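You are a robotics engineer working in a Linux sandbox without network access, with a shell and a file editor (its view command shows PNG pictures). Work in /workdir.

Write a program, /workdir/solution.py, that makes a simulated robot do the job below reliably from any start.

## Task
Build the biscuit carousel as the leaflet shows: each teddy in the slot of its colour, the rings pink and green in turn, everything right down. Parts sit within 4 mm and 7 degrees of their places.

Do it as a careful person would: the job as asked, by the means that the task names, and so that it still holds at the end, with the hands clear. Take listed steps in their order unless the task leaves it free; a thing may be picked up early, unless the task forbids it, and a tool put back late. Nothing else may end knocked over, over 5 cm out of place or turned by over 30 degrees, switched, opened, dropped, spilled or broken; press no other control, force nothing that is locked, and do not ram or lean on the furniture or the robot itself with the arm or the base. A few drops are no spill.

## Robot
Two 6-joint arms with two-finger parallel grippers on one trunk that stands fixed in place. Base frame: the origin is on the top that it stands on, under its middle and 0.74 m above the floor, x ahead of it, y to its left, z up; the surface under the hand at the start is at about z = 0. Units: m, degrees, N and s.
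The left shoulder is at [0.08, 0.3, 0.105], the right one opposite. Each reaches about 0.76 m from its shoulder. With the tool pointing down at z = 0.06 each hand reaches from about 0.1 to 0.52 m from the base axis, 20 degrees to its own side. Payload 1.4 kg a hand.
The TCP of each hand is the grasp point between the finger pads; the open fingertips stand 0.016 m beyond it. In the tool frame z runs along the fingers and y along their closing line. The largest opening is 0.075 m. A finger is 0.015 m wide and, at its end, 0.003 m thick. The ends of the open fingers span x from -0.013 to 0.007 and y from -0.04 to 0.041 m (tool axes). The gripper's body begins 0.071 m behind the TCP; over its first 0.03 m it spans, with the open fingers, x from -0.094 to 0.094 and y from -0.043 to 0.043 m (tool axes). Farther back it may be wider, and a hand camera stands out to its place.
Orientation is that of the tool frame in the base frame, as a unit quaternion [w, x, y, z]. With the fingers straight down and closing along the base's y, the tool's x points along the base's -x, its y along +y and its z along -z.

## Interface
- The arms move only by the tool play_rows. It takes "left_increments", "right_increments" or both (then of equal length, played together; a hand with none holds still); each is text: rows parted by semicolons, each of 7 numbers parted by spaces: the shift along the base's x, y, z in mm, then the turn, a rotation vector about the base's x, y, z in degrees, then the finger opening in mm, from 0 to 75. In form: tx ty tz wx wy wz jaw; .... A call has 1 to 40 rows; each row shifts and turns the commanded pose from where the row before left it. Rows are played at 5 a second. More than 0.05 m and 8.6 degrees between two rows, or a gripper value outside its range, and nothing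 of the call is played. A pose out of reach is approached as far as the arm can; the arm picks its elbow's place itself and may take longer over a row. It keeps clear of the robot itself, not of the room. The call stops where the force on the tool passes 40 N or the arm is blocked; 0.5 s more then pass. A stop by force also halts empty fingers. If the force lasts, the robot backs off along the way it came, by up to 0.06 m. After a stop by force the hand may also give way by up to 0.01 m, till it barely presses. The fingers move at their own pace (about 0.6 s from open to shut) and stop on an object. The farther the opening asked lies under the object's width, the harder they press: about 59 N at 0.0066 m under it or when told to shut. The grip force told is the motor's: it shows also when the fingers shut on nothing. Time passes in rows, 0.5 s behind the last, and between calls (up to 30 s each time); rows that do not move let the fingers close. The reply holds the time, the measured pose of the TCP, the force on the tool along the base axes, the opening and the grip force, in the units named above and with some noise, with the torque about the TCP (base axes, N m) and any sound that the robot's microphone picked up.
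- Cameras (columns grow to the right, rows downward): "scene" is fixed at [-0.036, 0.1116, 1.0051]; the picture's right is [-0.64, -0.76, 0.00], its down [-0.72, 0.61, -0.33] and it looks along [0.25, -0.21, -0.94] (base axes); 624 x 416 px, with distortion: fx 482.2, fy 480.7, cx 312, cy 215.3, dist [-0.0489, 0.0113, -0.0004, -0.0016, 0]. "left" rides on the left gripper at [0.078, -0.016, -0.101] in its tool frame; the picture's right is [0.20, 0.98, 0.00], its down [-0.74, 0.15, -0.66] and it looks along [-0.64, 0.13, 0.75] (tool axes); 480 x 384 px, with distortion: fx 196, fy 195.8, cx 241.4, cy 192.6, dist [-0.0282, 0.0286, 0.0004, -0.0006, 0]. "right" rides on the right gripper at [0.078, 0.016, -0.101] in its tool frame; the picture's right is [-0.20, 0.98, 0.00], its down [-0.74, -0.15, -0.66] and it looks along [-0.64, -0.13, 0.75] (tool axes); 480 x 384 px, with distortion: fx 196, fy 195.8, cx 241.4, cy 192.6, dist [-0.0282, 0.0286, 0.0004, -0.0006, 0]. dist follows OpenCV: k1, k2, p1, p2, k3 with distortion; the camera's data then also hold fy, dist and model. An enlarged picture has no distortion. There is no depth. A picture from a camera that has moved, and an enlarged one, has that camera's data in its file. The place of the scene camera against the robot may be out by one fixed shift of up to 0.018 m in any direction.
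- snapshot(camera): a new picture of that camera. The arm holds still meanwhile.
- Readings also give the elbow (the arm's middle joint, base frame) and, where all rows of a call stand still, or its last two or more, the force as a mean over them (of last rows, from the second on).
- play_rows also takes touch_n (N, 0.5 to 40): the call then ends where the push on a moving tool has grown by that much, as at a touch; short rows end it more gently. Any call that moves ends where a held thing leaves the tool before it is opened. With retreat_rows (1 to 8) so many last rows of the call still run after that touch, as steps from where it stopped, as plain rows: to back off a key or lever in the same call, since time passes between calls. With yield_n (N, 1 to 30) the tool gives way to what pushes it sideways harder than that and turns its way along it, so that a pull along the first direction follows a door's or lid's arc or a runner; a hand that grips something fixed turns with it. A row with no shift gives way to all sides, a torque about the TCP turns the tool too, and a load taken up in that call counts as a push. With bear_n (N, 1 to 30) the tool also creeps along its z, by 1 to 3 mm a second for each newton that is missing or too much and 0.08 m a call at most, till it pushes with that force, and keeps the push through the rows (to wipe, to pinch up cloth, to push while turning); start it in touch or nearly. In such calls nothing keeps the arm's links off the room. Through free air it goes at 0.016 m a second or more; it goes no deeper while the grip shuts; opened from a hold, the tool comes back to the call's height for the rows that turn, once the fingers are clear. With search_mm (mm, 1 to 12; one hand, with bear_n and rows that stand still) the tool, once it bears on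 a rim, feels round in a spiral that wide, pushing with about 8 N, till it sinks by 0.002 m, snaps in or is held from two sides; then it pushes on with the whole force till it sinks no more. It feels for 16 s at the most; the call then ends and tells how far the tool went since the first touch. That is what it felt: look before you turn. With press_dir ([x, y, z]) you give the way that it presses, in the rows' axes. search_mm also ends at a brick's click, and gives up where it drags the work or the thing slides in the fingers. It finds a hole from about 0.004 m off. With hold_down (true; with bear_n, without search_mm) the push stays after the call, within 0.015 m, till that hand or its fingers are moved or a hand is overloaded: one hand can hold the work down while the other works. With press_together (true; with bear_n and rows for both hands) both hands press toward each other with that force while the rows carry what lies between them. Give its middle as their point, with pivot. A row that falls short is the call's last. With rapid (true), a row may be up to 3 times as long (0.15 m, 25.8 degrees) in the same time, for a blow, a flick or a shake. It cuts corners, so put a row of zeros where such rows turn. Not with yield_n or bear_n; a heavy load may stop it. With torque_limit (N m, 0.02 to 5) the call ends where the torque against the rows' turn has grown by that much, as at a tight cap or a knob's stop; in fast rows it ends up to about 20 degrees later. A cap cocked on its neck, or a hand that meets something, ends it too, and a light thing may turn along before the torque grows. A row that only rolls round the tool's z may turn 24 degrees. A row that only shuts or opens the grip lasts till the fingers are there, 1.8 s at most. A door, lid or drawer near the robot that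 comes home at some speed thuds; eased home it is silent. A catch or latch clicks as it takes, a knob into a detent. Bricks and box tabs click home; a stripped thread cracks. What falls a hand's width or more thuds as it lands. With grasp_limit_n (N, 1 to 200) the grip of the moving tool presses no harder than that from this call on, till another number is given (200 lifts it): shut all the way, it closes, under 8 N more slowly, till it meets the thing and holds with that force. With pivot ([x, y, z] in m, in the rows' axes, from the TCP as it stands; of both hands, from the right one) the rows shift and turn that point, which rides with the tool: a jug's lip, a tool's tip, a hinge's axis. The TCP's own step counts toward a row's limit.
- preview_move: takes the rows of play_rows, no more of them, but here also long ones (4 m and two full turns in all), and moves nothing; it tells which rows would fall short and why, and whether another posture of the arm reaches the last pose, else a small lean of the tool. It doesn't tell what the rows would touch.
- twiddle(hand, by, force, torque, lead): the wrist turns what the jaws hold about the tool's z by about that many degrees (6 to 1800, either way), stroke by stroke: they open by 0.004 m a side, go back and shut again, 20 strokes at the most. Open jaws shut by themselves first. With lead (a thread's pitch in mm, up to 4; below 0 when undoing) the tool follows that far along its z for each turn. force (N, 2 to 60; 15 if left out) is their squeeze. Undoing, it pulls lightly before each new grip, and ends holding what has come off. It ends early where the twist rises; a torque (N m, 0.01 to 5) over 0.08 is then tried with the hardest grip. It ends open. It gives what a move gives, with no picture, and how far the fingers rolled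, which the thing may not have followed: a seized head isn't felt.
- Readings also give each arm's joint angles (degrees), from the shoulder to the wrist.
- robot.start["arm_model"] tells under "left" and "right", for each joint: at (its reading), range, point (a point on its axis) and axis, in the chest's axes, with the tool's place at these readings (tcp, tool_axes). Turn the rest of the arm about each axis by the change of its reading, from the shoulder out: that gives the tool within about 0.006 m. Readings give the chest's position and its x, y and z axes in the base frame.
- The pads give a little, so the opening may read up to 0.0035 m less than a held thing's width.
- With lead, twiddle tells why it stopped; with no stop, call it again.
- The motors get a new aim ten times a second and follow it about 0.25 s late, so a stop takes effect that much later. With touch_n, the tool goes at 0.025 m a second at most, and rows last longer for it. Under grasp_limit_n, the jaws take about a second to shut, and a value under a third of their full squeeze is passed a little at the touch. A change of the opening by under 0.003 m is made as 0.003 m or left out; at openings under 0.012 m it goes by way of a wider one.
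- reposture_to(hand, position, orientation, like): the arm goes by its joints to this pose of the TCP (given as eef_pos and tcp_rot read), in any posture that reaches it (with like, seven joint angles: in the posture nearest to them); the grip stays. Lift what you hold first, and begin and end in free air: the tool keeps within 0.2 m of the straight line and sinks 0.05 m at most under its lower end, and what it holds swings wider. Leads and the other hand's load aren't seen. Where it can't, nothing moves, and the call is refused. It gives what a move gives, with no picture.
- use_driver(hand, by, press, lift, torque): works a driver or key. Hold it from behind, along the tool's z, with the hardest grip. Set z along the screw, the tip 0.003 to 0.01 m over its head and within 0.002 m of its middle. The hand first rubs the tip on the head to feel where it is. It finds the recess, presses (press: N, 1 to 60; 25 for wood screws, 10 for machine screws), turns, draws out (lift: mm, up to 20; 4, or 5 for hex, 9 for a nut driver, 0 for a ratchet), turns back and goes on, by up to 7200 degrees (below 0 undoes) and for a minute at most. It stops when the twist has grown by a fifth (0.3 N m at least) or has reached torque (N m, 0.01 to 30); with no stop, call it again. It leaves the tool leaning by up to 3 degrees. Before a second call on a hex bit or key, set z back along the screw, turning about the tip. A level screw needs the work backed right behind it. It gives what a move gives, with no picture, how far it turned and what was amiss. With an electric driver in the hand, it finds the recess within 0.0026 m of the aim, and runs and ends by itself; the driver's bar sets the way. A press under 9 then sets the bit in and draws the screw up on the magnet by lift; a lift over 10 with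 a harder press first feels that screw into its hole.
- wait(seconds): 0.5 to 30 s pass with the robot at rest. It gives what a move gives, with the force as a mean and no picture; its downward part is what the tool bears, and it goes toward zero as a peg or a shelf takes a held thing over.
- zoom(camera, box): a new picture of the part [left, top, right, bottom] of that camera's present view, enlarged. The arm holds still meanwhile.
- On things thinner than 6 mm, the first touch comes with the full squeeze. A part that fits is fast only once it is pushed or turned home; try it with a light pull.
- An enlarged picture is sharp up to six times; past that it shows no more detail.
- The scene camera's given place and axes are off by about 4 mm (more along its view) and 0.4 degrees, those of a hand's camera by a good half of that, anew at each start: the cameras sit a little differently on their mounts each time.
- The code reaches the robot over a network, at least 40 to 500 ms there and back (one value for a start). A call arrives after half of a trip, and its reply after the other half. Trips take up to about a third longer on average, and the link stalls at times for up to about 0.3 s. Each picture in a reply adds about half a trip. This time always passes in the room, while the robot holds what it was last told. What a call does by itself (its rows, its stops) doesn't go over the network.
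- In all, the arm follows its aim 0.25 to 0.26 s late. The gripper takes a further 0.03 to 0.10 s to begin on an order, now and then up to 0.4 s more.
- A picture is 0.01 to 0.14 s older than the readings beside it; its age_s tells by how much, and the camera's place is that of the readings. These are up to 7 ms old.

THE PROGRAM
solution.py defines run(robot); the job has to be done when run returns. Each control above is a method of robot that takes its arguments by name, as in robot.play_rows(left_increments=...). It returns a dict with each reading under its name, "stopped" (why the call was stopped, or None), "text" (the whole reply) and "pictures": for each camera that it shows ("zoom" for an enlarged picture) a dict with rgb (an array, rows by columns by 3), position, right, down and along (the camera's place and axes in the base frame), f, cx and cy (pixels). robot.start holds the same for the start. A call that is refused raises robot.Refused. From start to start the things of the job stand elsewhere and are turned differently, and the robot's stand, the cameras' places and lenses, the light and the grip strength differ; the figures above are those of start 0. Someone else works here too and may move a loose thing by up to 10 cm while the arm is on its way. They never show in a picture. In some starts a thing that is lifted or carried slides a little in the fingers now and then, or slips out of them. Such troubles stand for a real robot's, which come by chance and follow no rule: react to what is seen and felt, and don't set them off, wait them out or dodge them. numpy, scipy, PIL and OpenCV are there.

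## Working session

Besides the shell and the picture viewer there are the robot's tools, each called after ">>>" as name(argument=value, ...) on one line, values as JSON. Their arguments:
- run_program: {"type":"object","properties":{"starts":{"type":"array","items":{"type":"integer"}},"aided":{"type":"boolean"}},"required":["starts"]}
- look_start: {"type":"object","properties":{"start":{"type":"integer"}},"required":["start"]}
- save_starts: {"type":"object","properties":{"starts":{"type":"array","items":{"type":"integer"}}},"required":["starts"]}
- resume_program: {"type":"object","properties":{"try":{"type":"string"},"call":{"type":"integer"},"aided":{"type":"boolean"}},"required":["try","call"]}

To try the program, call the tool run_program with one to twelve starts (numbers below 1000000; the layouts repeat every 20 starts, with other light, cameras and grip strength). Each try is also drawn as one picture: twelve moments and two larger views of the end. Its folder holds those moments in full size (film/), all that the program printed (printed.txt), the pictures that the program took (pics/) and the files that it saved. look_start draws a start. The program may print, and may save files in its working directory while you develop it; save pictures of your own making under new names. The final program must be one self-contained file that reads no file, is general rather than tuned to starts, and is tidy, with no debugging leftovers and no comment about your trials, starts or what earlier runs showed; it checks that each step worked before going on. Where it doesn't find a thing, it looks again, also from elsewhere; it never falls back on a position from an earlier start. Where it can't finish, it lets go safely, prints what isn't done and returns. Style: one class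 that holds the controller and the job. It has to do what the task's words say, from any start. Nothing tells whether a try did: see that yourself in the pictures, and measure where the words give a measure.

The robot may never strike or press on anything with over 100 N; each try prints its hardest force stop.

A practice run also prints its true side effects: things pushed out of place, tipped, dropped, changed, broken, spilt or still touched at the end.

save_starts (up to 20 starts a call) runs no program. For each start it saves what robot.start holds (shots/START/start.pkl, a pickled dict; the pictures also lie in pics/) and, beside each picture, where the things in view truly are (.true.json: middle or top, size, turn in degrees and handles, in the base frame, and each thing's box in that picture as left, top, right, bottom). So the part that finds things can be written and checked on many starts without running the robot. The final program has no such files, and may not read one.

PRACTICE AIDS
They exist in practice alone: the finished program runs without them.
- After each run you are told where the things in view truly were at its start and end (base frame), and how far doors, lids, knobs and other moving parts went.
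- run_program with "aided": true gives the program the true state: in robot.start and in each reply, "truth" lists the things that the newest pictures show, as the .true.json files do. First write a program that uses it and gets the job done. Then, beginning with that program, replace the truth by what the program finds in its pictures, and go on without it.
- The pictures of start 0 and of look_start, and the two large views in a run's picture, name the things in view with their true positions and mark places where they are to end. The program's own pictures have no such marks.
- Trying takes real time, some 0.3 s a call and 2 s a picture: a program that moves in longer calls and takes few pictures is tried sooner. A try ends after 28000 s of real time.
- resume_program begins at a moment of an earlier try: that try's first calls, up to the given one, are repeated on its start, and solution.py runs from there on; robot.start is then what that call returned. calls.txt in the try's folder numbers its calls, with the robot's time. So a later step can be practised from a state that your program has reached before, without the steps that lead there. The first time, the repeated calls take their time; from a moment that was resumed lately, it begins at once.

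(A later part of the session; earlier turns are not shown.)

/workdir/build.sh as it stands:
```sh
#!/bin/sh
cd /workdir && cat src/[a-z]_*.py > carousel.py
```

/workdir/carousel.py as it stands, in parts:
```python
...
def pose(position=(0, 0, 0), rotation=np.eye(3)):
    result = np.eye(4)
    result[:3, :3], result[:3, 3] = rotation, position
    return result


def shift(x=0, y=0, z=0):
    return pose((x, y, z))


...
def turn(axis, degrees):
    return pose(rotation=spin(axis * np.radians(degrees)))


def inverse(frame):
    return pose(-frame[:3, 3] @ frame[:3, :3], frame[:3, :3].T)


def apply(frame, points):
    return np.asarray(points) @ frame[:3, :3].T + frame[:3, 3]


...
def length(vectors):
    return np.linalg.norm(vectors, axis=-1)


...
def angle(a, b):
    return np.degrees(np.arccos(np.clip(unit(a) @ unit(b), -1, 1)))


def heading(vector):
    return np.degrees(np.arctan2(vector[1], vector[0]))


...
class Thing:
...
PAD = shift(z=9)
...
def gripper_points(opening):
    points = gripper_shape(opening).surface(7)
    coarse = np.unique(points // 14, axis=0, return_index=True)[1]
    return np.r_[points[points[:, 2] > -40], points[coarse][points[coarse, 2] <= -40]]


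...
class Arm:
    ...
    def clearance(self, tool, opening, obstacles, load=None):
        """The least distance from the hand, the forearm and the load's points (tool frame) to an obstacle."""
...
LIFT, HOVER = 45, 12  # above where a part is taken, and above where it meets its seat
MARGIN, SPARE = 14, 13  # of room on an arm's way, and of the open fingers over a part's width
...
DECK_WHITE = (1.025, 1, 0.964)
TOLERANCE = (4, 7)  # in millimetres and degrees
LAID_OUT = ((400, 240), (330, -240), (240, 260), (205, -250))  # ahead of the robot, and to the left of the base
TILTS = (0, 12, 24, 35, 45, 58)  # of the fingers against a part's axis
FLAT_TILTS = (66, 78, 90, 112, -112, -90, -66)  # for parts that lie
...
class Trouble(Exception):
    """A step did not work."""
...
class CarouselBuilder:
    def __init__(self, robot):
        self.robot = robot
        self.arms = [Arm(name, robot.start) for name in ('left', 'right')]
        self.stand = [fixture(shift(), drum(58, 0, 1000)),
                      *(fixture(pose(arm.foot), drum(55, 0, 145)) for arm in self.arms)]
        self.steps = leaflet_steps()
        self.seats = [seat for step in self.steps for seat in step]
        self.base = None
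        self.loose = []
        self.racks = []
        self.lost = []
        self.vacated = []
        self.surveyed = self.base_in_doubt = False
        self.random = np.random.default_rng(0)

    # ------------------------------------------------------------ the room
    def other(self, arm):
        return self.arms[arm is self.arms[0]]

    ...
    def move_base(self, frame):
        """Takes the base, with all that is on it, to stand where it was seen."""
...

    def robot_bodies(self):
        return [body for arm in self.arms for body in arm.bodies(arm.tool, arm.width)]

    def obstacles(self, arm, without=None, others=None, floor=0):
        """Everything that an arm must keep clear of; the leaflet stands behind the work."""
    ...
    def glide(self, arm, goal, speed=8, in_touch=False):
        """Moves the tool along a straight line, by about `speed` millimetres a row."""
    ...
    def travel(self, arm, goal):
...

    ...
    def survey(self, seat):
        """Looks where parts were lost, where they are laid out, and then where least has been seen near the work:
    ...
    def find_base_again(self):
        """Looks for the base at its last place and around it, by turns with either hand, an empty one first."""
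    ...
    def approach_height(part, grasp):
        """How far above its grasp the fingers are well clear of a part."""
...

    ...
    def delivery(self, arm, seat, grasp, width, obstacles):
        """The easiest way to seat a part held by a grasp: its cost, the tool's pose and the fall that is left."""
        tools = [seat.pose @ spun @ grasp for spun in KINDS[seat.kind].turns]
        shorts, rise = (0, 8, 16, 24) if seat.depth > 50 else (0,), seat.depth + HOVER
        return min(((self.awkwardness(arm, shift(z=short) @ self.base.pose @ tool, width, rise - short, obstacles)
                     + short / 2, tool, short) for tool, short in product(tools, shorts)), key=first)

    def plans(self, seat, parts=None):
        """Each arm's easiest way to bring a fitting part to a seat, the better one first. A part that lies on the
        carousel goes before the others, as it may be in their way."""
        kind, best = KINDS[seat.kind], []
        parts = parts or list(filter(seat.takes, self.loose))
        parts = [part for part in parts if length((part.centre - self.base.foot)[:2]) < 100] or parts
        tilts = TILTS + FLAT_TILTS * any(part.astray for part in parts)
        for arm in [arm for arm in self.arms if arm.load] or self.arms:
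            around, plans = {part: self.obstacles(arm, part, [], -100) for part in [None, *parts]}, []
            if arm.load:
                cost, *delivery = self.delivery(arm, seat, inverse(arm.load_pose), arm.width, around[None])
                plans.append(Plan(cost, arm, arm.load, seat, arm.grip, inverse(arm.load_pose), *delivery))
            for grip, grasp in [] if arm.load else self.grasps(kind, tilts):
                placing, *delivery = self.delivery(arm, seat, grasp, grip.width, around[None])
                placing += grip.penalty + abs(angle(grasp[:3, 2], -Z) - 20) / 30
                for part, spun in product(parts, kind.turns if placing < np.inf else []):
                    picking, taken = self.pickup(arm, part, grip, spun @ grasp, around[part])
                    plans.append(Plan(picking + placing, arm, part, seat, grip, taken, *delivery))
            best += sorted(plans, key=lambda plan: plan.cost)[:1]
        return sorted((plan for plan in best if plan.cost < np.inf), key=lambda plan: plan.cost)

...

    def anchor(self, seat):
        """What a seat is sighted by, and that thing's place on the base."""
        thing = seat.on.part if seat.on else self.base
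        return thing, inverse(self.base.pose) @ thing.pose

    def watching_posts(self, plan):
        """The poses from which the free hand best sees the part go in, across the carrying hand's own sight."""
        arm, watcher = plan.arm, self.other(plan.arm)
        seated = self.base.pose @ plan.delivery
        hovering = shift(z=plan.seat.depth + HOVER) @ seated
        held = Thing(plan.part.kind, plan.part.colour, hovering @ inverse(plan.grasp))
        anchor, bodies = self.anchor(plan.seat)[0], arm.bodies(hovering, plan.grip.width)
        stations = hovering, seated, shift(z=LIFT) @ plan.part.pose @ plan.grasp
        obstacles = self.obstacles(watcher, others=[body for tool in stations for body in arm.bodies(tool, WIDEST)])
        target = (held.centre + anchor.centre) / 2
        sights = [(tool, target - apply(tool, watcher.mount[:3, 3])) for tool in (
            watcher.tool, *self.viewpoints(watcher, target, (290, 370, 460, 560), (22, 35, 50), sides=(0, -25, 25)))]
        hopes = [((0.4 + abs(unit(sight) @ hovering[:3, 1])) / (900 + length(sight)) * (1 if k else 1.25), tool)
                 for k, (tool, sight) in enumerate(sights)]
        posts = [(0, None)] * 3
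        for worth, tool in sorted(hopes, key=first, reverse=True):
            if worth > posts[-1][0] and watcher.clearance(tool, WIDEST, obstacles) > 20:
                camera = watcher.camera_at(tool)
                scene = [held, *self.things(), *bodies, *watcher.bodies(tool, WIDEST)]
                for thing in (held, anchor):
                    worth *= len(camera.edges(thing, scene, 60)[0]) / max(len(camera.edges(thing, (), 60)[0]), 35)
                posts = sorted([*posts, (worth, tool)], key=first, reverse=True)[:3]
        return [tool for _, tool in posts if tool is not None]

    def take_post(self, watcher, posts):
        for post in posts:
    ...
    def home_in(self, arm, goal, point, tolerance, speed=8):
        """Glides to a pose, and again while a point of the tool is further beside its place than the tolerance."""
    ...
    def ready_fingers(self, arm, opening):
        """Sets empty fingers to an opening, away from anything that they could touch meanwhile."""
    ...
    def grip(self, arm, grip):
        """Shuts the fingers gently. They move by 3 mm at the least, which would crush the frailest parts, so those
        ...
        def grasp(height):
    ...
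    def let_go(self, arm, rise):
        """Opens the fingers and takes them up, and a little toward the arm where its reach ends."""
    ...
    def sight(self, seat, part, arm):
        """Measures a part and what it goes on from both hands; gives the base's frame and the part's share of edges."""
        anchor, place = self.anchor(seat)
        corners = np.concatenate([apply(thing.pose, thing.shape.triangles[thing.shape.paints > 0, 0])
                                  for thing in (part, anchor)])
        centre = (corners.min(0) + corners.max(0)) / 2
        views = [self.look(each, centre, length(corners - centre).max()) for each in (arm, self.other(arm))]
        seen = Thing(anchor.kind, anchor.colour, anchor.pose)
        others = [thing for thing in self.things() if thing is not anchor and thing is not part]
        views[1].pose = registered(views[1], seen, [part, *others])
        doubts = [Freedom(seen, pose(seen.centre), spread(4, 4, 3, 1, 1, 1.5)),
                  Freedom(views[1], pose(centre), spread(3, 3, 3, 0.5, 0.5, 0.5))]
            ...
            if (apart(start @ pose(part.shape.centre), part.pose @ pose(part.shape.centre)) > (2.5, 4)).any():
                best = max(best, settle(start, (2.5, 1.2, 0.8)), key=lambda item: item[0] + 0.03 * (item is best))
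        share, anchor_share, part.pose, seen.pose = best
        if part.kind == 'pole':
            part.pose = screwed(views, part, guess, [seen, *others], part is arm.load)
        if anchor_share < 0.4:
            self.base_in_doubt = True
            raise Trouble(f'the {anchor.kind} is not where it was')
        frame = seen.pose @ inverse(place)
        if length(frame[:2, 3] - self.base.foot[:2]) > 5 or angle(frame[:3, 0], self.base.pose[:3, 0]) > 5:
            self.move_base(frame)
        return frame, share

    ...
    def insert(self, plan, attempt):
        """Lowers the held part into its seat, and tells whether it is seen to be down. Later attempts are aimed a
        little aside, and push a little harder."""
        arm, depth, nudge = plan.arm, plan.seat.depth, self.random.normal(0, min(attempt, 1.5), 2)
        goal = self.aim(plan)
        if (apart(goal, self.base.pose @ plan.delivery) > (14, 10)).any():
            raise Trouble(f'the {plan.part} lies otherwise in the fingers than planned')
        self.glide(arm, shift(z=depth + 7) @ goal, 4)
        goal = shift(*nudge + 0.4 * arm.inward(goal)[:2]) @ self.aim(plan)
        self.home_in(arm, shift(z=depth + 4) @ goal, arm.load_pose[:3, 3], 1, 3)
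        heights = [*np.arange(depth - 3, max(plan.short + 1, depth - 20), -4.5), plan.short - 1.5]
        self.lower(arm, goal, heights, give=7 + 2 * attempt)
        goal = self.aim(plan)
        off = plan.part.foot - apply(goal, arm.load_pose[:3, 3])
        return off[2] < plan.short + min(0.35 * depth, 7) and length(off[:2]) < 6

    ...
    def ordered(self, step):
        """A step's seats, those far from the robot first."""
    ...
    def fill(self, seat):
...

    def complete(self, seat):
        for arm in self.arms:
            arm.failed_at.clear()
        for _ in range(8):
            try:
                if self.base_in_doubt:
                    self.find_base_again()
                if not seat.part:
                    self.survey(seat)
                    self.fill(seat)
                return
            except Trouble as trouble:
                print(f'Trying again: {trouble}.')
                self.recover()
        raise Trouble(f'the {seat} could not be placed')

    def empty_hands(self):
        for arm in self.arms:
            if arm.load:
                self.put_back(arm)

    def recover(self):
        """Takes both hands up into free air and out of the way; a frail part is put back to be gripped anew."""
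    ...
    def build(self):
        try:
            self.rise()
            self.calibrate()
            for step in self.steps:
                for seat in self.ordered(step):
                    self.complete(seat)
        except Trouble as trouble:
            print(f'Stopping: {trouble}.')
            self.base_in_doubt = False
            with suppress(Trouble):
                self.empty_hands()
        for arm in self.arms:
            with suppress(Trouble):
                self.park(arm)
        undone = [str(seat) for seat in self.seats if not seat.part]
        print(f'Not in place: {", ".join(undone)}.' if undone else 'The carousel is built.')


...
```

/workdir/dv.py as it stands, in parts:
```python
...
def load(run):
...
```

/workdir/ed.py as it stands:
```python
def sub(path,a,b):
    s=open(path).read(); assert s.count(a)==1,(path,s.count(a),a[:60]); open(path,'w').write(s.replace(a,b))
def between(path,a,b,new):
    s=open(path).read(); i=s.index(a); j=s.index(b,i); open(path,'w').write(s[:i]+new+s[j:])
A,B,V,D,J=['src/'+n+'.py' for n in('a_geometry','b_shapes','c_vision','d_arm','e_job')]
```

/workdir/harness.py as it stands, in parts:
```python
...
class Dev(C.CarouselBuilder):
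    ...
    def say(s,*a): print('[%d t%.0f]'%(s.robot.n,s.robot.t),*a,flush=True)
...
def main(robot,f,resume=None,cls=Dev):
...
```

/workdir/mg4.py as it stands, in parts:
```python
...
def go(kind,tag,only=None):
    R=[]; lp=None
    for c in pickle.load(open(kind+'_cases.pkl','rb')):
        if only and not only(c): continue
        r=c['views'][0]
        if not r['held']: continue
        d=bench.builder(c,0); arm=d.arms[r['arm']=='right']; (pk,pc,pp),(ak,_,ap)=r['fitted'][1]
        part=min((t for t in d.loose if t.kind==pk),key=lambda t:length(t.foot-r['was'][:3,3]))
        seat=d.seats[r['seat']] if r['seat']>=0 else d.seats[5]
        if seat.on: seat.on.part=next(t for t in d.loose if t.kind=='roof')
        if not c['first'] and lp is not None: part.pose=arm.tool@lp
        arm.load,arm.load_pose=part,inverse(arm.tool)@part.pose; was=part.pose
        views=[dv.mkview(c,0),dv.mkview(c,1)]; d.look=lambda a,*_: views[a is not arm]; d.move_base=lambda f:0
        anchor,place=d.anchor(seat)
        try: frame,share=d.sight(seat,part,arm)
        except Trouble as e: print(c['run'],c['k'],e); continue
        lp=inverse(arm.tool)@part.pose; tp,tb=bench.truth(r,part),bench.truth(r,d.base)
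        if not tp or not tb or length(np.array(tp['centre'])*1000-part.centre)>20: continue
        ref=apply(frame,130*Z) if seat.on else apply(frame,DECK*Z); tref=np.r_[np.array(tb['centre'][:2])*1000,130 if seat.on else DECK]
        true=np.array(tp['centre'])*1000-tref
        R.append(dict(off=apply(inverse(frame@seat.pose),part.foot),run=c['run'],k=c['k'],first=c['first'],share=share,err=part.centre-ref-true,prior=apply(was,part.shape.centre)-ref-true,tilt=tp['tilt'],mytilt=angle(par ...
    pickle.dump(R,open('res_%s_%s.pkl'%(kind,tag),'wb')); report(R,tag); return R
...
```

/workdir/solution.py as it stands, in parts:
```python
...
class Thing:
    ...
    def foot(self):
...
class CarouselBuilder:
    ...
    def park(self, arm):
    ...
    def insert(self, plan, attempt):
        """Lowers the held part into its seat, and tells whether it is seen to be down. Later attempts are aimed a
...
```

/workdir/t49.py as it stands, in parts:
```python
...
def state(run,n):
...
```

```bash
cd /workdir; for s in 58 63 73; do echo == $s; awk '/PLAN pale meringue/{n++} n==1' runs/045_start$s/dev.txt | grep -v "locate\|checkpoint" | cut -c1-190 | head -24; done
```

```text
== 58
[549 t1015] PLAN pale meringue right cost 15 tilt 24 width 22 short 0 posts 3
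[572 t1058]  held width 22.1 force 4.4 steps 13
[576 t1065]  sight v215 meringue 0.93/99 0.90/218; part [ 0.7  0.2 -0.5 -0.1 -0.4 -0. ] base [-1.3 -0.8 -1.  -0.   0.3 -0.3] TRUE [385. -98. 154.] yaw -26.0 tilt 0
[576 t1065]    above [ 2.7 -0.7 26.3]
     g[-2.4  0.8 -9.2] miss [-0.7 -0.1 -1.5] Fz 1.2 sq 4.3
[579 t1068]  sight v217 meringue 0.94/99 0.90/233; part [ 0.4  0.   0.1 -0.2 -0.2 -0.1] base [-1.6 -0.4 -1.7 -0.1  0.4 -0.4] TRUE [382. -97. 144.] yaw -26.0 tilt 1
[579 t1068]    above [-0.6 -0.4 15.8]
     g[ 0.5  0.2 -1.8] miss [-0.6  0.5 -0.4] Fz -2.1 sq 4.3
     T[ 0.5 -0.5 -6.6] miss [-0.3  0.3  1.3] Fz 1.1 sq 4.4
     T[ 0.4 -0.2 -5.8] miss [ 1.5 -1.7  0.6] Fz 1.1 sq 4.6
     T[-1.4  1.7 -4.6] miss [ 2.1 -0.7  0.3] Fz 3.7 sq 4.4
[585 t1075] MOVEBASE [-6.3  2.5 -0.1  1.7  2.7  0.6] TRUE [337. -58.  65.] yaw -85.0 tilt 0
[585 t1075]  sight v219 meringue 0.94/93 0.91/231; part [-0.   0.1  0.  -0.2  0.8 -0.1] base [ 0.   0.  -0.1  1.7  2.7 -0. ] TRUE [384. -98. 127.] yaw -27.0 tilt 1
[585 t1075]    above [ 1.  -0.9  0.4]
[589 t1079] MOVEBASE [ 4.  -2.7 -1.5 -0.1  0.4  5.5] TRUE [337. -58.  65.] yaw -85.0 tilt 0
[589 t1079]  sight v221 meringue 0.62/133 0.91/203; part [ 1.3 -0.3 -0.8  0.1  0.5  0.1] base [ 0.   0.  -1.5 -0.1  0.4  0. ] TRUE [386. -91. 129.] yaw -27.0 tilt 0
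[589 t1079]  INSPECT [7.9 0.3]
[593 t1084]  sight v224 meringue 0.91/131 0.92/302; part [ 0.7  1.1 -0.   0.1 -0.1 -0.1] base [ 1.   0.5 -0.2 -0.1  0.1  0.1] TRUE [386. -91. 129.] yaw -27.0 tilt 0
[593 t1084]  INSPECT [0.5 0.3]
== 63
[556 t1039] PLAN pale meringue right cost 15 tilt 24 width 22 short 0 posts 3
[574 t1070]  held width 23.1 force 4.4 steps 7
[578 t1078]  sight v218 meringue 0.98/104 0.94/293; part [-0.1  0.4 -0.3  0.5 -1.2 -0.1] base [-1.2 -0.7 -1.  -0.   0.4 -0.3] TRUE [ 348. -142.  153.] yaw -9.0 tilt 0
[578 t1078]    above [ 1.1  1.2 25.1]
     g[-0.6 -1.2 -8. ] miss [ 0.8 -0.5 -2. ] Fz 0.8 sq 3.7
[581 t1080]  sight v220 meringue 0.92/101 0.93/302; part [ 0.3 -0.1 -0.4  0.2 -0.4 -0. ] base [-1.1 -0.8 -1.  -0.   0.4 -0.3] TRUE [ 348. -144.  143.] yaw -9.0 tilt 1
[581 t1080]    above [ 0.4 -0.6 15.3]
     g[-0.6  0.2 -1.3] miss [1.2 0.7 0.5] Fz 1.5 sq 3.5
     g[-1.1 -0.7 -0.5] miss [0.1 0.7 0.4] Fz -1.4 sq 3.1
     T[-0.1 -0.7 -7.4] miss [1.5 0.4 1.3] Fz 1.3 sq 3.7
     T[-1.4 -0.3 -5.8] miss [ 1.  -0.8  1.4] Fz 0.3 sq 4.0
     T[-0.9  0.8 -5.3] miss [1.  1.  0.6] Fz 2.9 sq 3.2
[588 t1087]  sight v222 meringue 0.95/93 0.90/303; part [ 0.3 -0.1 -0.1 -0.2  0.3  0.1] base [-4.2  1.9 -0.6  1.3  1.9 -0.4] TRUE [ 348. -142.  127.] yaw -9.0 tilt 2
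[588 t1087]    above [0.3 0.9 0.9]
[592 t1091]  sight v224 meringue 0.92/146 0.90/282; part [ 3.3  5.7 -1.  -0.1 -0.5  0.3] base [-1.8  0.6 -1.3 -0.   0.3  4.4] TRUE [ 350. -137.  129.] yaw -4.0 tilt 0
[592 t1091]  INSPECT [2.2 0.9]
== 73
[596 t1264] PLAN pale meringue right cost 15 tilt 24 width 22 short 0 posts 3
[616 t1305]  held width 22.4 force 3.4 steps 10
[620 t1314]  sight v225 meringue 1.00/109 0.93/283; part [ 0.6 -0.2 -0.   0.4 -0.8  0. ] base [-1.7  0.8 -2.4  0.2  0.4 -0. ] TRUE [356. -68. 154.] yaw 17.0 tilt 1
[620 t1314]    above [ 1.  -1.2 26. ]
     g[-0.6  1.3 -9. ] miss [-0.2 -0.2 -1.1] Fz -0.1 sq 3.8
[623 t1317]  sight v227 meringue 0.98/109 0.94/285; part [-0.2  0.6  0.  -0.2  0.7  0.1] base [-1.5  0.9 -2.4  0.1  0.3  0.1] TRUE [354. -67. 144.] yaw 17.0 tilt 2
[623 t1317]    above [-0.7  0.  16.1]
     g[ 0.2 -0.3 -2.1] miss [ 0.4 -0.9 -0.5] Fz 0.2 sq 3.6
     T[-0.5  0.8 -6.5] miss [-0.1  0.4  1.2] Fz 1.5 sq 3.5
     T[ 0.2 -0.3 -5.6] miss [ 0.2 -0.5  0.6] Fz -0.2 sq 3.3
     T[-0.2  0.4 -4.6] miss [0.1 0.7 1.5] Fz 2.1 sq 3.8
[629 t1324]  sight v229 meringue 0.99/101 0.91/278; part [-0.7 -0.   0.3  0.4  0.8 -0.1] base [-3.6  0.8 -1.3 -0.4  1.3 -0.1] TRUE [355. -66. 128.] yaw 17.0 tilt 1
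[629 t1324]    above [ 0.4  0.  -0.1]
[633 t1328] MOVEBASE [-1.8  2.3 -2.3 -0.   0.4 -5.2] TRUE [ 311. -107.   65.] yaw -91.0 tilt 0
[633 t1328]  sight v231 meringue 1.00/142 0.90/263; part [ 2.6 -1.3 -1.   1.4 -0.9  0. ] base [-0.   0.  -2.3 -0.   0.4  0. ] TRUE [358. -69. 129.] yaw 12.0 tilt 0
[633 t1328]  INSPECT [1.6 1.9]
```

```bash
cd /workdir; sed -n '/^def roof_shape/,/^def [a-z]*_shape/p' src/b_shapes.py | head -24; grep -n "ROOF_" src/b_shapes.py | head -3; grep -n "def heading" -A3 src/a_geometry.py; grep -n "def aligned" -A10 src/a_geometry.py; cat > tw2.py <<'E'
from dv import *
from carousel import *
for run,k in(('045_start58',219),('045_start63',222),('045_start73',229)):
    L=load(run); v=L['views'][k]; tool,w=v['tools'][1]; P,T=v['fitted']; m,roof=[Thing(*t) for t in T]
    for op in (round(w),36):
        p=apply(inverse(roof.pose)@tool,gripper_points(op)); g=gripper_points(op)
        for side in(1,-1):
            q=p[(g[:,1]*side>0)&(g[:,2]>5)]; j=q[:,2].argmin(); print(run,op,side,'lowest z %.1f r %.1f'%(q[j,2],length(q[j,:2])),'ang %.0f'%np.degrees(np.arctan2(q[j,1],q[j,0])),end=' | ')
        print('meringue foot',apply(inverse(roof.pose),m.foot).round(1))
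E
python3 tw2.py; ls runs/045_start58/*.pkl | tail -8 | tr '\n' ' '
```

```text
def roof_shape(_):
    scallops = circle(96) * (75.8 + 4.1 * abs(np.cos(np.arange(96) * np.pi / 6)))[:, None]
    pieces = [loft(scallops, [(0, 0), (1, 0), (1, ROOF_PLATE), (0, ROOF_PLATE)], 'biscuit'),
              loft(circle(48), [(45.2, ROOF_PLATE), (45.2, ROOF_PLATE + 1.2), (21.1, 12)], stripes(16)),
              loft(circle(24), [(21.1, 12), (21.1, 33.2), (9, ROOF_HEIGHT), (4, ROOF_HEIGHT)], stripes(8))]
    bead = loft(circle(8), [(2, 0), (2.25, 1.1), (1.6, 2.5), (0, 3.1)], 'pink')
    for k in range(16):
        if k % 4 != 2:
            pieces += moved(turn(Z, 22.5 * k) @ shift(73, 0, ROOF_PLATE), bead)
    return Shape(pieces, [drum(80, 0, ROOF_PLATE), drum(45, 0, 11), drum(21, 0, 38), drum(14, 0, ROOF_HEIGHT)])


def heart_shape(_):
7:RING_HEIGHT, POLE_LENGTH, STRIPE_PITCH, ROOF_PLATE, ROOF_HEIGHT = 16, 118, 19, 8, 50
168:    pieces = [loft(scallops, [(0, 0), (1, 0), (1, ROOF_PLATE), (0, ROOF_PLATE)], 'biscuit'),
169:              loft(circle(48), [(45.2, ROOF_PLATE), (45.2, ROOF_PLATE + 1.2), (21.1, 12)], stripes(16)),
83:def heading(vector):
84-    return np.degrees(np.arctan2(vector[1], vector[0]))
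85-
86-
93:def aligned(frame, like, period):
94-    """A frame turned about its z, by whole periods if it has one, to come nearest to another."""
95-    between = frame[:3, :3].T @ like[:3, :3]
96-    yaw = heading((between[0, 0] + between[1, 1], between[1, 0] - between[0, 1]))
97-    return frame @ turn(Z, period * round(yaw / period) if period else yaw)
98-
99-
100-def pointing(azimuth, tilt):
101-    """Tool orientation with the fingers tilted from straight down toward an azimuth."""
102-    return turn(Z, azimuth) @ turn(Y, 180 - tilt)
103-
045_start58 22 1 lowest z 8.6 r 52.9 ang -34 | 045_start58 22 -1 lowest z 9.3 r 65.0 ang -55 | meringue foot [ 43.3 -43.4   8.5]
045_start58 36 1 lowest z 8.4 r 51.3 ang -26 | 045_start58 36 -1 lowest z 9.5 r 69.6 ang -60 | meringue foot [ 43.3 -43.4   8.5]
045_start63 23 1 lowest z 8.8 r 51.1 ang -32 | 045_start63 23 -1 lowest z 8.9 r 63.7 ang -55 | meringue foot [ 42.8 -41.5   8.9]
045_start63 36 1 lowest z 8.7 r 49.6 ang -24 | 045_start63 36 -1 lowest z 9.0 r 68.0 ang -59 | meringue foot [ 42.8 -41.5   8.9]
045_start73 22 1 lowest z 10.2 r 62.1 ang -34 | 045_start73 22 -1 lowest z 10.1 r 56.2 ang -55 | meringue foot [ 42.5 -42.9   8. ]
045_start73 36 1 lowest z 10.3 r 65.4 ang -29 | 045_start73 36 -1 lowest z 10.1 r 56.0 ang -62 | meringue foot [ 42.5 -42.9   8. ]
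runs/045_start58/state_514.pkl runs/045_start58/state_549.pkl runs/045_start58/state_593.pkl runs/045_start58/state_629.pkl runs/045_start58/state_664.pkl runs/045_start58/state_70.pkl runs/045_start58/state_700.pkl runs/045_start58/state_99.pkl 
```

```bash
cd /workdir; cat > e2.py <<'E'
from ed import *
sub(J,"""TOLERANCE = (4, 7)  # in millimetres and degrees
""","""TOLERANCE = (4, 7)  # in millimetres and degrees
STRAIGHT = 1.5  # degrees by which the roof may stay twisted, as its poles and meringues go round with it
""")
sub(J,"""        self.surveyed = self.base_in_doubt = False
""","""        self.surveyed = self.base_in_doubt = False
        self.twist = 0
""")
sub(J,"""    def robot_bodies(self):""","""    def set_twist(self, roof, twist):
        \"\"\"Takes the roof, with its seats and what is in them, to be turned by so many degrees on the dowel.\"\"\"
        change, self.twist = turn(Z, twist - self.twist), twist
        for seat in self.seats:
            if seat.on is roof:
                seat.pose = change @ seat.pose
            if seat.part and roof in (seat, seat.on):
                seat.part.pose = self.base.pose @ change @ inverse(self.base.pose) @ seat.part.pose

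    def robot_bodies(self):""")
sub(J,"""the tool's pose and the fall that is left.\"\"\"
""","""the tool's pose and the fall that is left.
        A meringue is left to slide the last of its way, so that the opening fingers do not drag the roof round.\"\"\"
""")
sub(J,"""        shorts, rise = (0, 8, 16, 24) if seat.depth > 50 else (0,), seat.depth + HOVER
""","""        shorts = (0, 8, 16, 24) if seat.depth > 50 else (4,) if seat.kind == 'meringue' else (0,)
        rise = seat.depth + HOVER
""")
sub(J,"self.delivery(arm, seat, grasp, grip.width, around[None])","self.delivery(arm, seat, grasp, grip.width, around[seat.part])")
sub(J,"""        anchor, place = self.anchor(seat)
        corners""","""        anchor = self.anchor(seat)
        corners""")
between(J,"    def anchor(self, seat):","    def watching_posts",'''    def anchor(self, seat):
        """What a seat is sighted by."""
        return seat.on.part if seat.on else self.base

''')
sub(J,"self.anchor(plan.seat)[0], arm.bodies","self.anchor(plan.seat), arm.bodies")
between(J,"        frame = seen.pose @ inverse(place)","        return frame, share","""        if seat.on:
            self.set_twist(seat.on, self.twist + heading((inverse(anchor.pose) @ seen.pose)[:3, 0]))
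        frame = seen.pose @ inverse(anchor.pose) @ self.base.pose
        if length((seen.foot - anchor.foot)[:2]) > 5 or angle(seen.pose[:3, 0], anchor.pose[:3, 0]) > 5:
            self.move_base(frame)
""")
sub(J,"min(0.35 * depth, 7)","min(0.35 * (depth - plan.short), 7)")
between(J,"    def complete(self, seat):","    def empty_hands",'''    def sight_roof(self, seat, arm):
        """Measures the seated roof's twist against the base, and gives the pose in which the cameras see the roof."""
        roof, place = seat.part, inverse(self.base.pose) @ seat.part.pose
        try:
            frame, share = self.sight(seat, roof, arm)
        finally:
            seen, roof.pose = roof.pose, self.base.pose @ place
        if share < 0.4:
            raise Trouble('the roof is not to be seen')
        self.move_base(frame)
        self.set_twist(seat, self.twist + heading((inverse(frame @ place) @ seen)[:3, 0]))
        return seen

    def straighten(self, seat):
        """Turns the seated roof back by its knob, without lifting it, if it has twisted with its poles."""
        plans = self.plans(seat, [seat.part]) if abs(self.twist) > STRAIGHT else []
        for plan in plans[:1]:
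            arm, rise = plan.arm, self.approach_height(seat.part, plan.grasp)
            arm.grip, plan.delivery = plan.grip, inverse(self.base.pose) @ seat.part.pose @ plan.grasp
            arm.failed_at.append(self.base.pose @ plan.delivery)
            self.take_post(self.other(arm), self.watching_posts(plan))
            self.ready_fingers(arm, plan.grip.width + SPARE)
            self.travel(arm, shift(z=rise) @ seat.part.pose @ plan.grasp)
            seen = self.sight_roof(seat, arm)
            if abs(self.twist) > STRAIGHT:
                self.glide(arm, shift(z=rise - 8) @ seen @ plan.grasp)
                self.glide(arm, shift(z=HOVER) @ seen @ plan.grasp)
                seen = self.sight_roof(seat, arm)
                self.home_in(arm, seen @ plan.grasp, PAD[:3, 3], 1.5, speed=5)
                self.grip(arm, plan.grip)
                self.glide(arm, seen @ turn(Z, -self.twist) @ inverse(seen) @ arm.tool, 4, in_touch=True)
                self.set_twist(seat, 0)
                self.let_go(arm, rise)
                self.sight_roof(seat, arm)
        if abs(self.twist) > STRAIGHT:
            raise Trouble('the roof is twisted')

    def complete(self, seat):
        self.survey(seat)
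        self.fill(seat)

    def persist(self, task, seat):
        """Works at a seat until the task goes without trouble."""
        for arm in self.arms:
            arm.failed_at.clear()
        for _ in range(8):
            try:
                if self.base_in_doubt:
                    self.find_base_again()
                return task(seat)
            except Trouble as trouble:
                print(f'Trying again: {trouble}.')
                self.recover()
        raise Trouble(f'the {seat} could not be put in place')

''')
sub(J,"""                for seat in self.ordered(step):
                    self.complete(seat)
""","""                for seat in self.ordered(step):
                    self.persist(self.complete, seat)
                if step[0].kind == 'meringue':
                    with suppress(Trouble):
                        self.persist(self.straighten, step[0].on)
""")
sub(J,"""        undone = [str(seat) for seat in self.seats if not seat.part]
""","""        undone = [str(seat) for seat in self.seats
                  if not seat.part or seat.kind == 'roof' and abs(self.twist) > 2 * STRAIGHT]
""")
E
PYTHONPATH=. python3 e2.py; ./build.sh; python3 lint.py; grep -n "anchor(" carousel.py; grep -n "seat.part = \|seat.part, " carousel.py
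cat > tw3.py <<'E'
from t49 import *
np.set_printoptions(precision=1,suppress=True)
for run,n in(('045_start58',700),):
    d=state(run,n); d.twist=0; seat=[s for s in d.seats if s.kind=='roof'][0]
    for a in d.arms: a.failed_at.clear()
    t=time.time(); P=d.plans(seat,[seat.part]); print([(p.arm.name,round(p.cost,1),round(angle(p.grasp[:3,2],-Z)),round(heading(p.grasp[:3,1]))) for p in P],time.time()-t)
    p=P[0]; p.delivery=inverse(d.base.pose)@seat.part.pose@p.grasp; print(len(d.watching_posts(p)), p.arm.clearance(seat.part.pose@p.grasp,55,d.obstacles(p.arm,seat.part,[],-100)))
E
OMP_NUM_THREADS=1 python3 tw3.py
```

```text
once run 1933
once __post_init__ 344
long []
1492:    def anchor(self, seat):
1502:        anchor, bodies = self.anchor(plan.seat), arm.bodies(hovering, plan.grip.width)
1619:        anchor = self.anchor(seat)
1728:                seat.part, part.pose = part, aligned(self.base.pose @ seat.pose, seated, period)
1802:        roof, place = seat.part, inverse(self.base.pose) @ seat.part.pose
1817:            arm, rise = plan.arm, self.approach_height(seat.part, plan.grasp)
[('right', np.float64(8.0), 35, 135), ('left', np.float64(9.2), 45, 45)] 1.9731619358062744
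3 15.998186111450195
```

```bash
cd /workdir; cat > tw_dev.py <<'E'
import sys; sys.path.insert(0,'/workdir')
from harness import *
class T(Dev):
    bias=0
    def sight_roof(s,seat,arm):
        if s.bias: s.set_twist(seat,s.twist-s.bias)
        r=super().sight_roof(seat,arm); s.say('TWIST %.1f'%s.twist,s.poles())
        if s.bias: s.set_twist(seat,s.twist+s.bias)
        return r
    def poles(s):
        T=s.robot.truth or []; c=s.base.foot[:2]; out=[]
        b=[t for t in T if 'base' in t['name']]
        if b: c=np.array(b[0]['centre'][:2])*1000; yaw=b[0]['yaw']
        else: yaw=heading(s.base.pose[:3,0])
        for t in T:
            d=np.array(t['centre'][:2])*1000-c
            if ('pole' in t['name'] or 'merin' in t['name']) and length(d)<80:
                a=(heading(d)-yaw)%360; out.append('%s%d:%+d/%+d/z%d'%(t['name'][0],a//90,round(np.radians(a%90-45)*60),round(length(d)-60),t['centre'][2]*1000))
        return ' '.join(sorted(out))
    def inspect(s,*a):
        super().inspect(*a); s.say('TWIST after %.1f'%s.twist,s.poles())
def go(d):
    d.twist=0
    try:
        roof=d.steps[-3][0]
        for seat in d.ordered(d.steps[-2]): d.persist(d.complete,seat)
        d.say('STRAIGHTEN'); d.persist(d.straighten,roof)
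        for b in (-6,5):
            d.say('FORCE TWIST'); d.bias=b; d.set_twist(roof,d.twist+b)
            with suppress(Trouble): d.straighten(roof)
            d.set_twist(roof,d.twist-b); d.bias=0
            for a in d.arms: d.park(a)
            d.say('STRAIGHTEN'); d.persist(d.straighten,roof)
        d.persist(d.complete,d.steps[-1][0])
        for a in d.arms: d.park(a)
    except Trouble as t: d.say('FAILED',t)
def run(robot): main(robot,go,resume=('045_start58',549),cls=T)
E
cp tw_dev.py solution.py
```

```text
(no output)
```

>>> resume_program(try="045_start58", call=549, aided=true)

```text
start 58: the program ran to its end; ended at 1438 s after 251 calls; force stops 0; side effects: none; picture: runs/048_start58/film.png
truly, at the start (base frame, m): carousel base middle [0.338, -0.058, 0.065], turned -85.0 degrees; carousel teddy middle [0.4, 0.176, 0.042], turned -88.0 degrees; striped sugar pole middle [0.46, 0.304, 0.067], turned -88.0 degrees; meringue middle [0.278, -0.225, 0.017], turned -90.0 degrees; carousel teddy middle [0.395, 0.295, 0.042], turned -88.0 degrees; striped sugar pole middle [0.462, 0.256, 0.067], turned -88.0 degrees; meringue middle [0.278, -0.275, 0.017], turned -90.0 degrees; carousel teddy middle [0.402, 0.116, 0.042], turned -88.0 degrees; striped sugar pole middle [0.464, 0.208, 0.067], turned -88.0 degrees; meringue middle [0.278, -0.325, 0.017], turned -90.0 degrees; carousel teddy middle [0.398, 0.235, 0.042], turned -88.0 degrees; striped sugar pole middle [0.466, 0.16, 0.067], turned -88.0 degrees; meringue middle [0.278, -0.375, 0.017], turned -90.0 degrees; ring biscuit middle [0.28, 0.369, 0.008], turned 81.0 degrees; ring biscuit middle [0.329, 0.203, 0.016], turned -88.0 degrees; ring biscuit middle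 [0.288, 0.104, 0.016], turned -131.0 degrees
truly, at the end (base frame, m): carousel base middle [0.337, -0.058, 0.065], turned -85.0 degrees; carousel teddy middle [0.28, -0.064, 0.047], turned -85.0 degrees; striped sugar pole middle [0.291, -0.02, 0.067], turned -152.0 degrees; meringue middle [0.376, -0.013, 0.129], turned -144.0 degrees; carousel teddy middle [0.342, -0.116, 0.047], turned -174.0 degrees; striped sugar pole middle [0.383, -0.097, 0.067], turned -117.0 degrees; meringue middle [0.3, -0.105, 0.129], turned 5.0 degrees; carousel teddy middle [0.395, -0.053, 0.047], turned -85.0 degrees; striped sugar pole middle [0.375, -0.012, 0.067], turned -115.0 degrees; meringue middle [0.292, -0.021, 0.129], turned -69.0 degrees; carousel teddy middle [0.332, 0.0, 0.047], turned -175.0 degrees; striped sugar pole middle [0.299, -0.105, 0.067], turned -112.0 degrees; meringue middle [0.384, -0.096, 0.129], turned -27.0 degrees; ring biscuit middle [0.337, -0.058, 0.1], turned 11.0 degrees; ring biscuit middle [0.337, -0.059, 0.052], turned -142.0 degrees; carousel roof middle [0.338, -0.059, 0.133], turned -85.0 degrees
placed 19 retries 0 real 746
```

```bash
cd /workdir; cp carousel.py solution.py; grep "Trying\|Stopping\|Error\|SOUND\|TWIST\|STRAIGHTEN\|PLAN\|FAILED\|STOPPED\|SHORT\|INSPECT\|above\|held" runs/048_start58/dev.txt | cut -c1-190 | head -90
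```

```text
[549 t0] PLAN pale meringue right cost 13 tilt 24 width 22 short 4 posts 3
[575 t1061]  held width 21.8 force 3.7 steps 13
[579 t1068]    above [ 1.2  0.1 23.7]
[582 t1070]    above [ 0.8 -0.8 16.9]
[589 t1078]    above [-0.2 -0.2  2.4]
[593 t1082]  INSPECT [0.5 1. ]
[593 t1082] TWIST after -0.3 m0:-1/+0/z129 s0:+0/+0/z67 s1:+0/+0/z67 s2:+0/+0/z67 s3:+1/+0/z67
[593 t1082] PLAN pale meringue right cost 12 tilt 24 width 22 short 4 posts 3
[612 t1115]  held width 23.0 force 3.7 steps 10
[616 t1124]    above [ 0.9 -0.6 23.5]
[619 t1127]    above [-1.5 -0.9 16.4]
[624 t1132]    above [0.6 0.3 3.9]
[628 t1137]  INSPECT [1.2 1. ]
[628 t1137] TWIST after -0.2 m0:-1/+0/z129 m1:+0/+0/z129 s0:+0/+0/z67 s1:+0/+0/z67 s2:+0/+0/z67 s3:+1/+0/z67
[628 t1137] PLAN pale meringue right cost 11 tilt 24 width 22 short 4 posts 3
[646 t1167]  held width 22.4 force 3.3 steps 10
[650 t1175]    above [ 0.1 -0.3 25.7]
[653 t1178]    above [-0.7  0.4 15.9]
[658 t1184]    above [ 0.4 -1.5  2.8]
[662 t1188]  INSPECT [0.9 0.6]
[662 t1188] TWIST after -0.2 m0:-1/+0/z129 m1:+0/+0/z129 m3:+1/+0/z129 s0:+0/+0/z67 s1:+0/+0/z67 s2:+0/+0/z67 s3:+1/+0/z67
[662 t1188] PLAN pale meringue right cost 12 tilt 24 width 22 short 4 posts 3
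[684 t1222]  held width 21.6 force 4.2 steps 13
[688 t1229]    above [-1.   1.1 19.6]
[691 t1232]    above [-0.7 -1.  17.9]
[699 t1241]    above [ 0.5 -1.5  1.3]
[703 t1246]  INSPECT [1.7 1.3]
[703 t1246] TWIST after -0.2 m0:-1/+0/z129 m1:+0/+0/z129 m2:+1/-2/z129 m3:+1/+0/z129 s0:+0/+0/z67 s1:+0/+0/z67 s2:+1/-1/z67 s3:+1/+0/z67
[703 t1246] STRAIGHTEN
[703 t1246] FORCE TWIST
[703 t1246] PLAN pink roof right cost 8 tilt 35 width 42 short 0 posts 3
[708 t1259] TWIST 0.0 m0:-1/+0/z129 m1:+0/+0/z129 m2:+1/-2/z129 m3:+1/+0/z129 s0:+0/+0/z67 s1:+0/+0/z67 s2:+1/-1/z67 s3:+1/+0/z67
[712 t1264] TWIST -0.0 m0:-1/+0/z129 m1:+0/+0/z129 m2:+1/-2/z129 m3:+1/+0/z129 s0:+0/+0/z67 s1:+0/+0/z67 s2:+1/-1/z67 s3:+1/+0/z67
[714 t1269]  held width 42.3 force 10.2 steps 1
[719 t1274] TWIST 5.6 m0:+6/+0/z129 m1:+5/+1/z129 m2:+5/-1/z129 m3:+7/+0/z129 s0:+3/+0/z67 s1:+2/+1/z67 s2:+3/-1/z67 s3:+3/+0/z67
[721 t1286] STRAIGHTEN
[721 t1286] PLAN pink roof right cost 8 tilt 35 width 42 short 0 posts 3
[725 t1300] TWIST 5.8 m0:+6/+0/z129 m1:+5/+1/z129 m2:+5/-1/z129 m3:+7/+0/z129 s0:+3/+0/z67 s1:+2/+1/z67 s2:+3/-1/z67 s3:+3/+0/z67
[729 t1305] TWIST 5.8 m0:+6/+0/z129 m1:+5/+1/z129 m2:+5/-1/z129 m3:+7/+0/z129 s0:+3/+0/z67 s1:+2/+1/z67 s2:+3/-1/z67 s3:+3/+0/z67
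[732 t1311]  held width 42.3 force 11.4 steps 1
[737 t1317] TWIST 0.4 m0:+0/+0/z129 m1:+0/+1/z129 m2:+0/-1/z129 m3:+1/+0/z129 s0:+0/+0/z67 s1:+0/+0/z67 s2:+0/+0/z67 s3:+0/+0/z67
[737 t1317] FORCE TWIST
[737 t1317] PLAN pink roof right cost 8 tilt 35 width 42 short 0 posts 3
[740 t1323] TWIST 0.4 m0:+0/+0/z129 m1:+0/+1/z129 m2:+0/-1/z129 m3:+1/+0/z129 s0:+0/+0/z67 s1:+0/+0/z67 s2:+0/+0/z67 s3:+0/+0/z67
[744 t1327] TWIST 0.3 m0:+0/+0/z129 m1:+0/+1/z129 m2:+0/-1/z129 m3:+1/+0/z129 s0:+0/+0/z67 s1:+0/+0/z67 s2:+0/+0/z67 s3:+0/+0/z67
[746 t1332]  held width 42.0 force 8.5 steps 1
[751 t1338] TWIST -5.0 m0:-4/-1/z129 m1:-5/+0/z129 m2:-5/-1/z129 m3:-5/+0/z129 s0:-2/+0/z67 s1:-2/+0/z67 s2:-2/-1/z67 s3:-2/+0/z67
[753 t1349] STRAIGHTEN
[753 t1349] PLAN pink roof right cost 8 tilt 35 width 42 short 0 posts 3
[757 t1363] TWIST -4.8 m0:-4/-1/z129 m1:-5/+0/z129 m2:-5/-1/z129 m3:-5/+0/z129 s0:-2/+0/z67 s1:-2/+0/z67 s2:-2/-1/z67 s3:-2/+0/z67
[761 t1367] TWIST -5.0 m0:-4/-1/z129 m1:-5/+0/z129 m2:-5/-1/z129 m3:-5/+0/z129 s0:-2/+0/z67 s1:-2/+0/z67 s2:-2/-1/z67 s3:-2/+0/z67
[763 t1372]  held width 42.3 force 7.8 steps 1
[768 t1377] TWIST 0.3 m0:+1/+0/z129 m1:+0/+0/z129 m2:+1/-2/z129 m3:+2/+0/z129 s0:+0/+1/z67 s1:+0/+0/z67 s2:+0/-1/z67 s3:+1/+0/z67
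[768 t1377] PLAN pink heart left cost 11 tilt 45 width 8 short 0 posts 3
[780 t1402]  held width 7.0 force 25.8 steps 1
[784 t1408]    above [-1.9  1.  30. ]
[787 t1411]    above [-1.   0.4 23.3]
[794 t1419]    above [-1.1 -0.3  0.4]
[798 t1424]  INSPECT [2.8 5.6]
[798 t1424] TWIST after 0.1 m0:+1/+0/z129 m1:-1/+0/z129 m2:+1/-2/z129 m3:+2/+0/z129 s0:+0/+0/z67 s1:+0/+0/z67 s2:+0/+0/z67 s3:+1/+0/z67
```

```bash
cd /workdir; ./build.sh; python3 lint.py; mkdir -p src_049; cp src/*.py src_049/; cp carousel.py solution.py; python3 -c "import solution; print(solution.run)"; grep -n "#" solution.py | grep -v -- "-----" | cut -c1-150
```

```text
once run 1933
once __post_init__ 344
long []
<function run at 0x7ff3128cdf80>
108:PALE = PAINTS.index('pale')  # a white that is only a shade pinker than baking paper
114:END_FOR_END = shift(z=POLE_LENGTH) @ turn(X, 180) @ turn(Z, 90)  # which leaves a pole looking the same
290:    width: float  # between the fingers
291:    height: float  # above the part's foot
292:    squeeze: float  # in newtons
293:    bearings: tuple = (0,)  # toward which the fingers may lean, apart from the part's own periods
295:    floor: float = 0  # height above the foot that the fingertips stay over
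301:    rest_height: float  # of its foot, where it is laid out
302:    leeway: tuple  # how far it may be off that height, off the vertical and off a guess at its turn
303:    symmetry: int  # degrees after which it looks the same, 0 if round
304:    period: int  # degrees after which it fits its seat again, 0 if it always does
306:    falls: tuple = (0,)  # tilts at which it may come to rest if it is dropped
307:    wobble: tuple = (3, 3)  # by which the cameras may find it shifted and turned in the fingers
308:    likeness: tuple = (0.58, 0.38)  # that a picture must have with it: to be found, and to be known again
309:    roughness: float = 0.2  # by which its outline departs from the mesh
310:    reach: float = np.inf  # from its outline, beyond which an edge in a picture can't be told to be its own
342:    astray: bool = False  # it has fallen or was let go on the carousel, so it may lie anyhow
709:# An arm's errors: its joints' offsets, the sag of four of them, its camera's mounting and its foot's.
883:TALLEST = 135  # of the things on the table, kept clear of everywhere until they are known
885:LIFT, HOVER = 45, 12  # above where a part is taken, and above where it meets its seat
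886:MARGIN, SPARE = 14, 13  # of room on an arm's way, and of the open fingers over a part's width
887:FRAIL = 6  # the squeeze below which a grip has to be felt for
889:TOLERANCE = (4, 7)  # in millimetres and degrees
890:STRAIGHT = 1.5  # degrees by which the roof may stay twisted, as its poles and meringues go round with it
891:LAID_OUT = ((400, 240), (330, -240), (240, 260), (205, -250))  # ahead of the robot, and to the left of the base
892:TILTS = (0, 12, 24, 35, 45, 58)  # of the fingers against a part's axis
893:FLAT_TILTS = (66, 78, 90, 112, -112, -90, -66)  # for parts that lie
894:HARD = 24  # the cost of a plan above which a part is rather put down on the way and gripped anew
905:    pose: np.ndarray  # in the frame of the carousel's base
906:    depth: float  # that the part goes down after it has met its slot, hole or dowel
907:    on: object = None  # the seat of the part that it is sighted by, if that is not the base
942:    grasp: np.ndarray  # the tool in the part's frame
943:    delivery: np.ndarray  # the tool in the base's frame, with the part in its seat
944:    short: float  # height above the seat at which the part is let go
1305:        if thing.kind == 'ring':  # it leans only where it lies on the edge of the board
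1555:            with suppress(Trouble):  # the robot may take the short release for a loss
1629:        if part.colour == 'pale':  # its faint outline would go astray while the rest is still settling
1633:            leeway = 0.3  # a hand's own camera is a poor judge of how far off its load is
```

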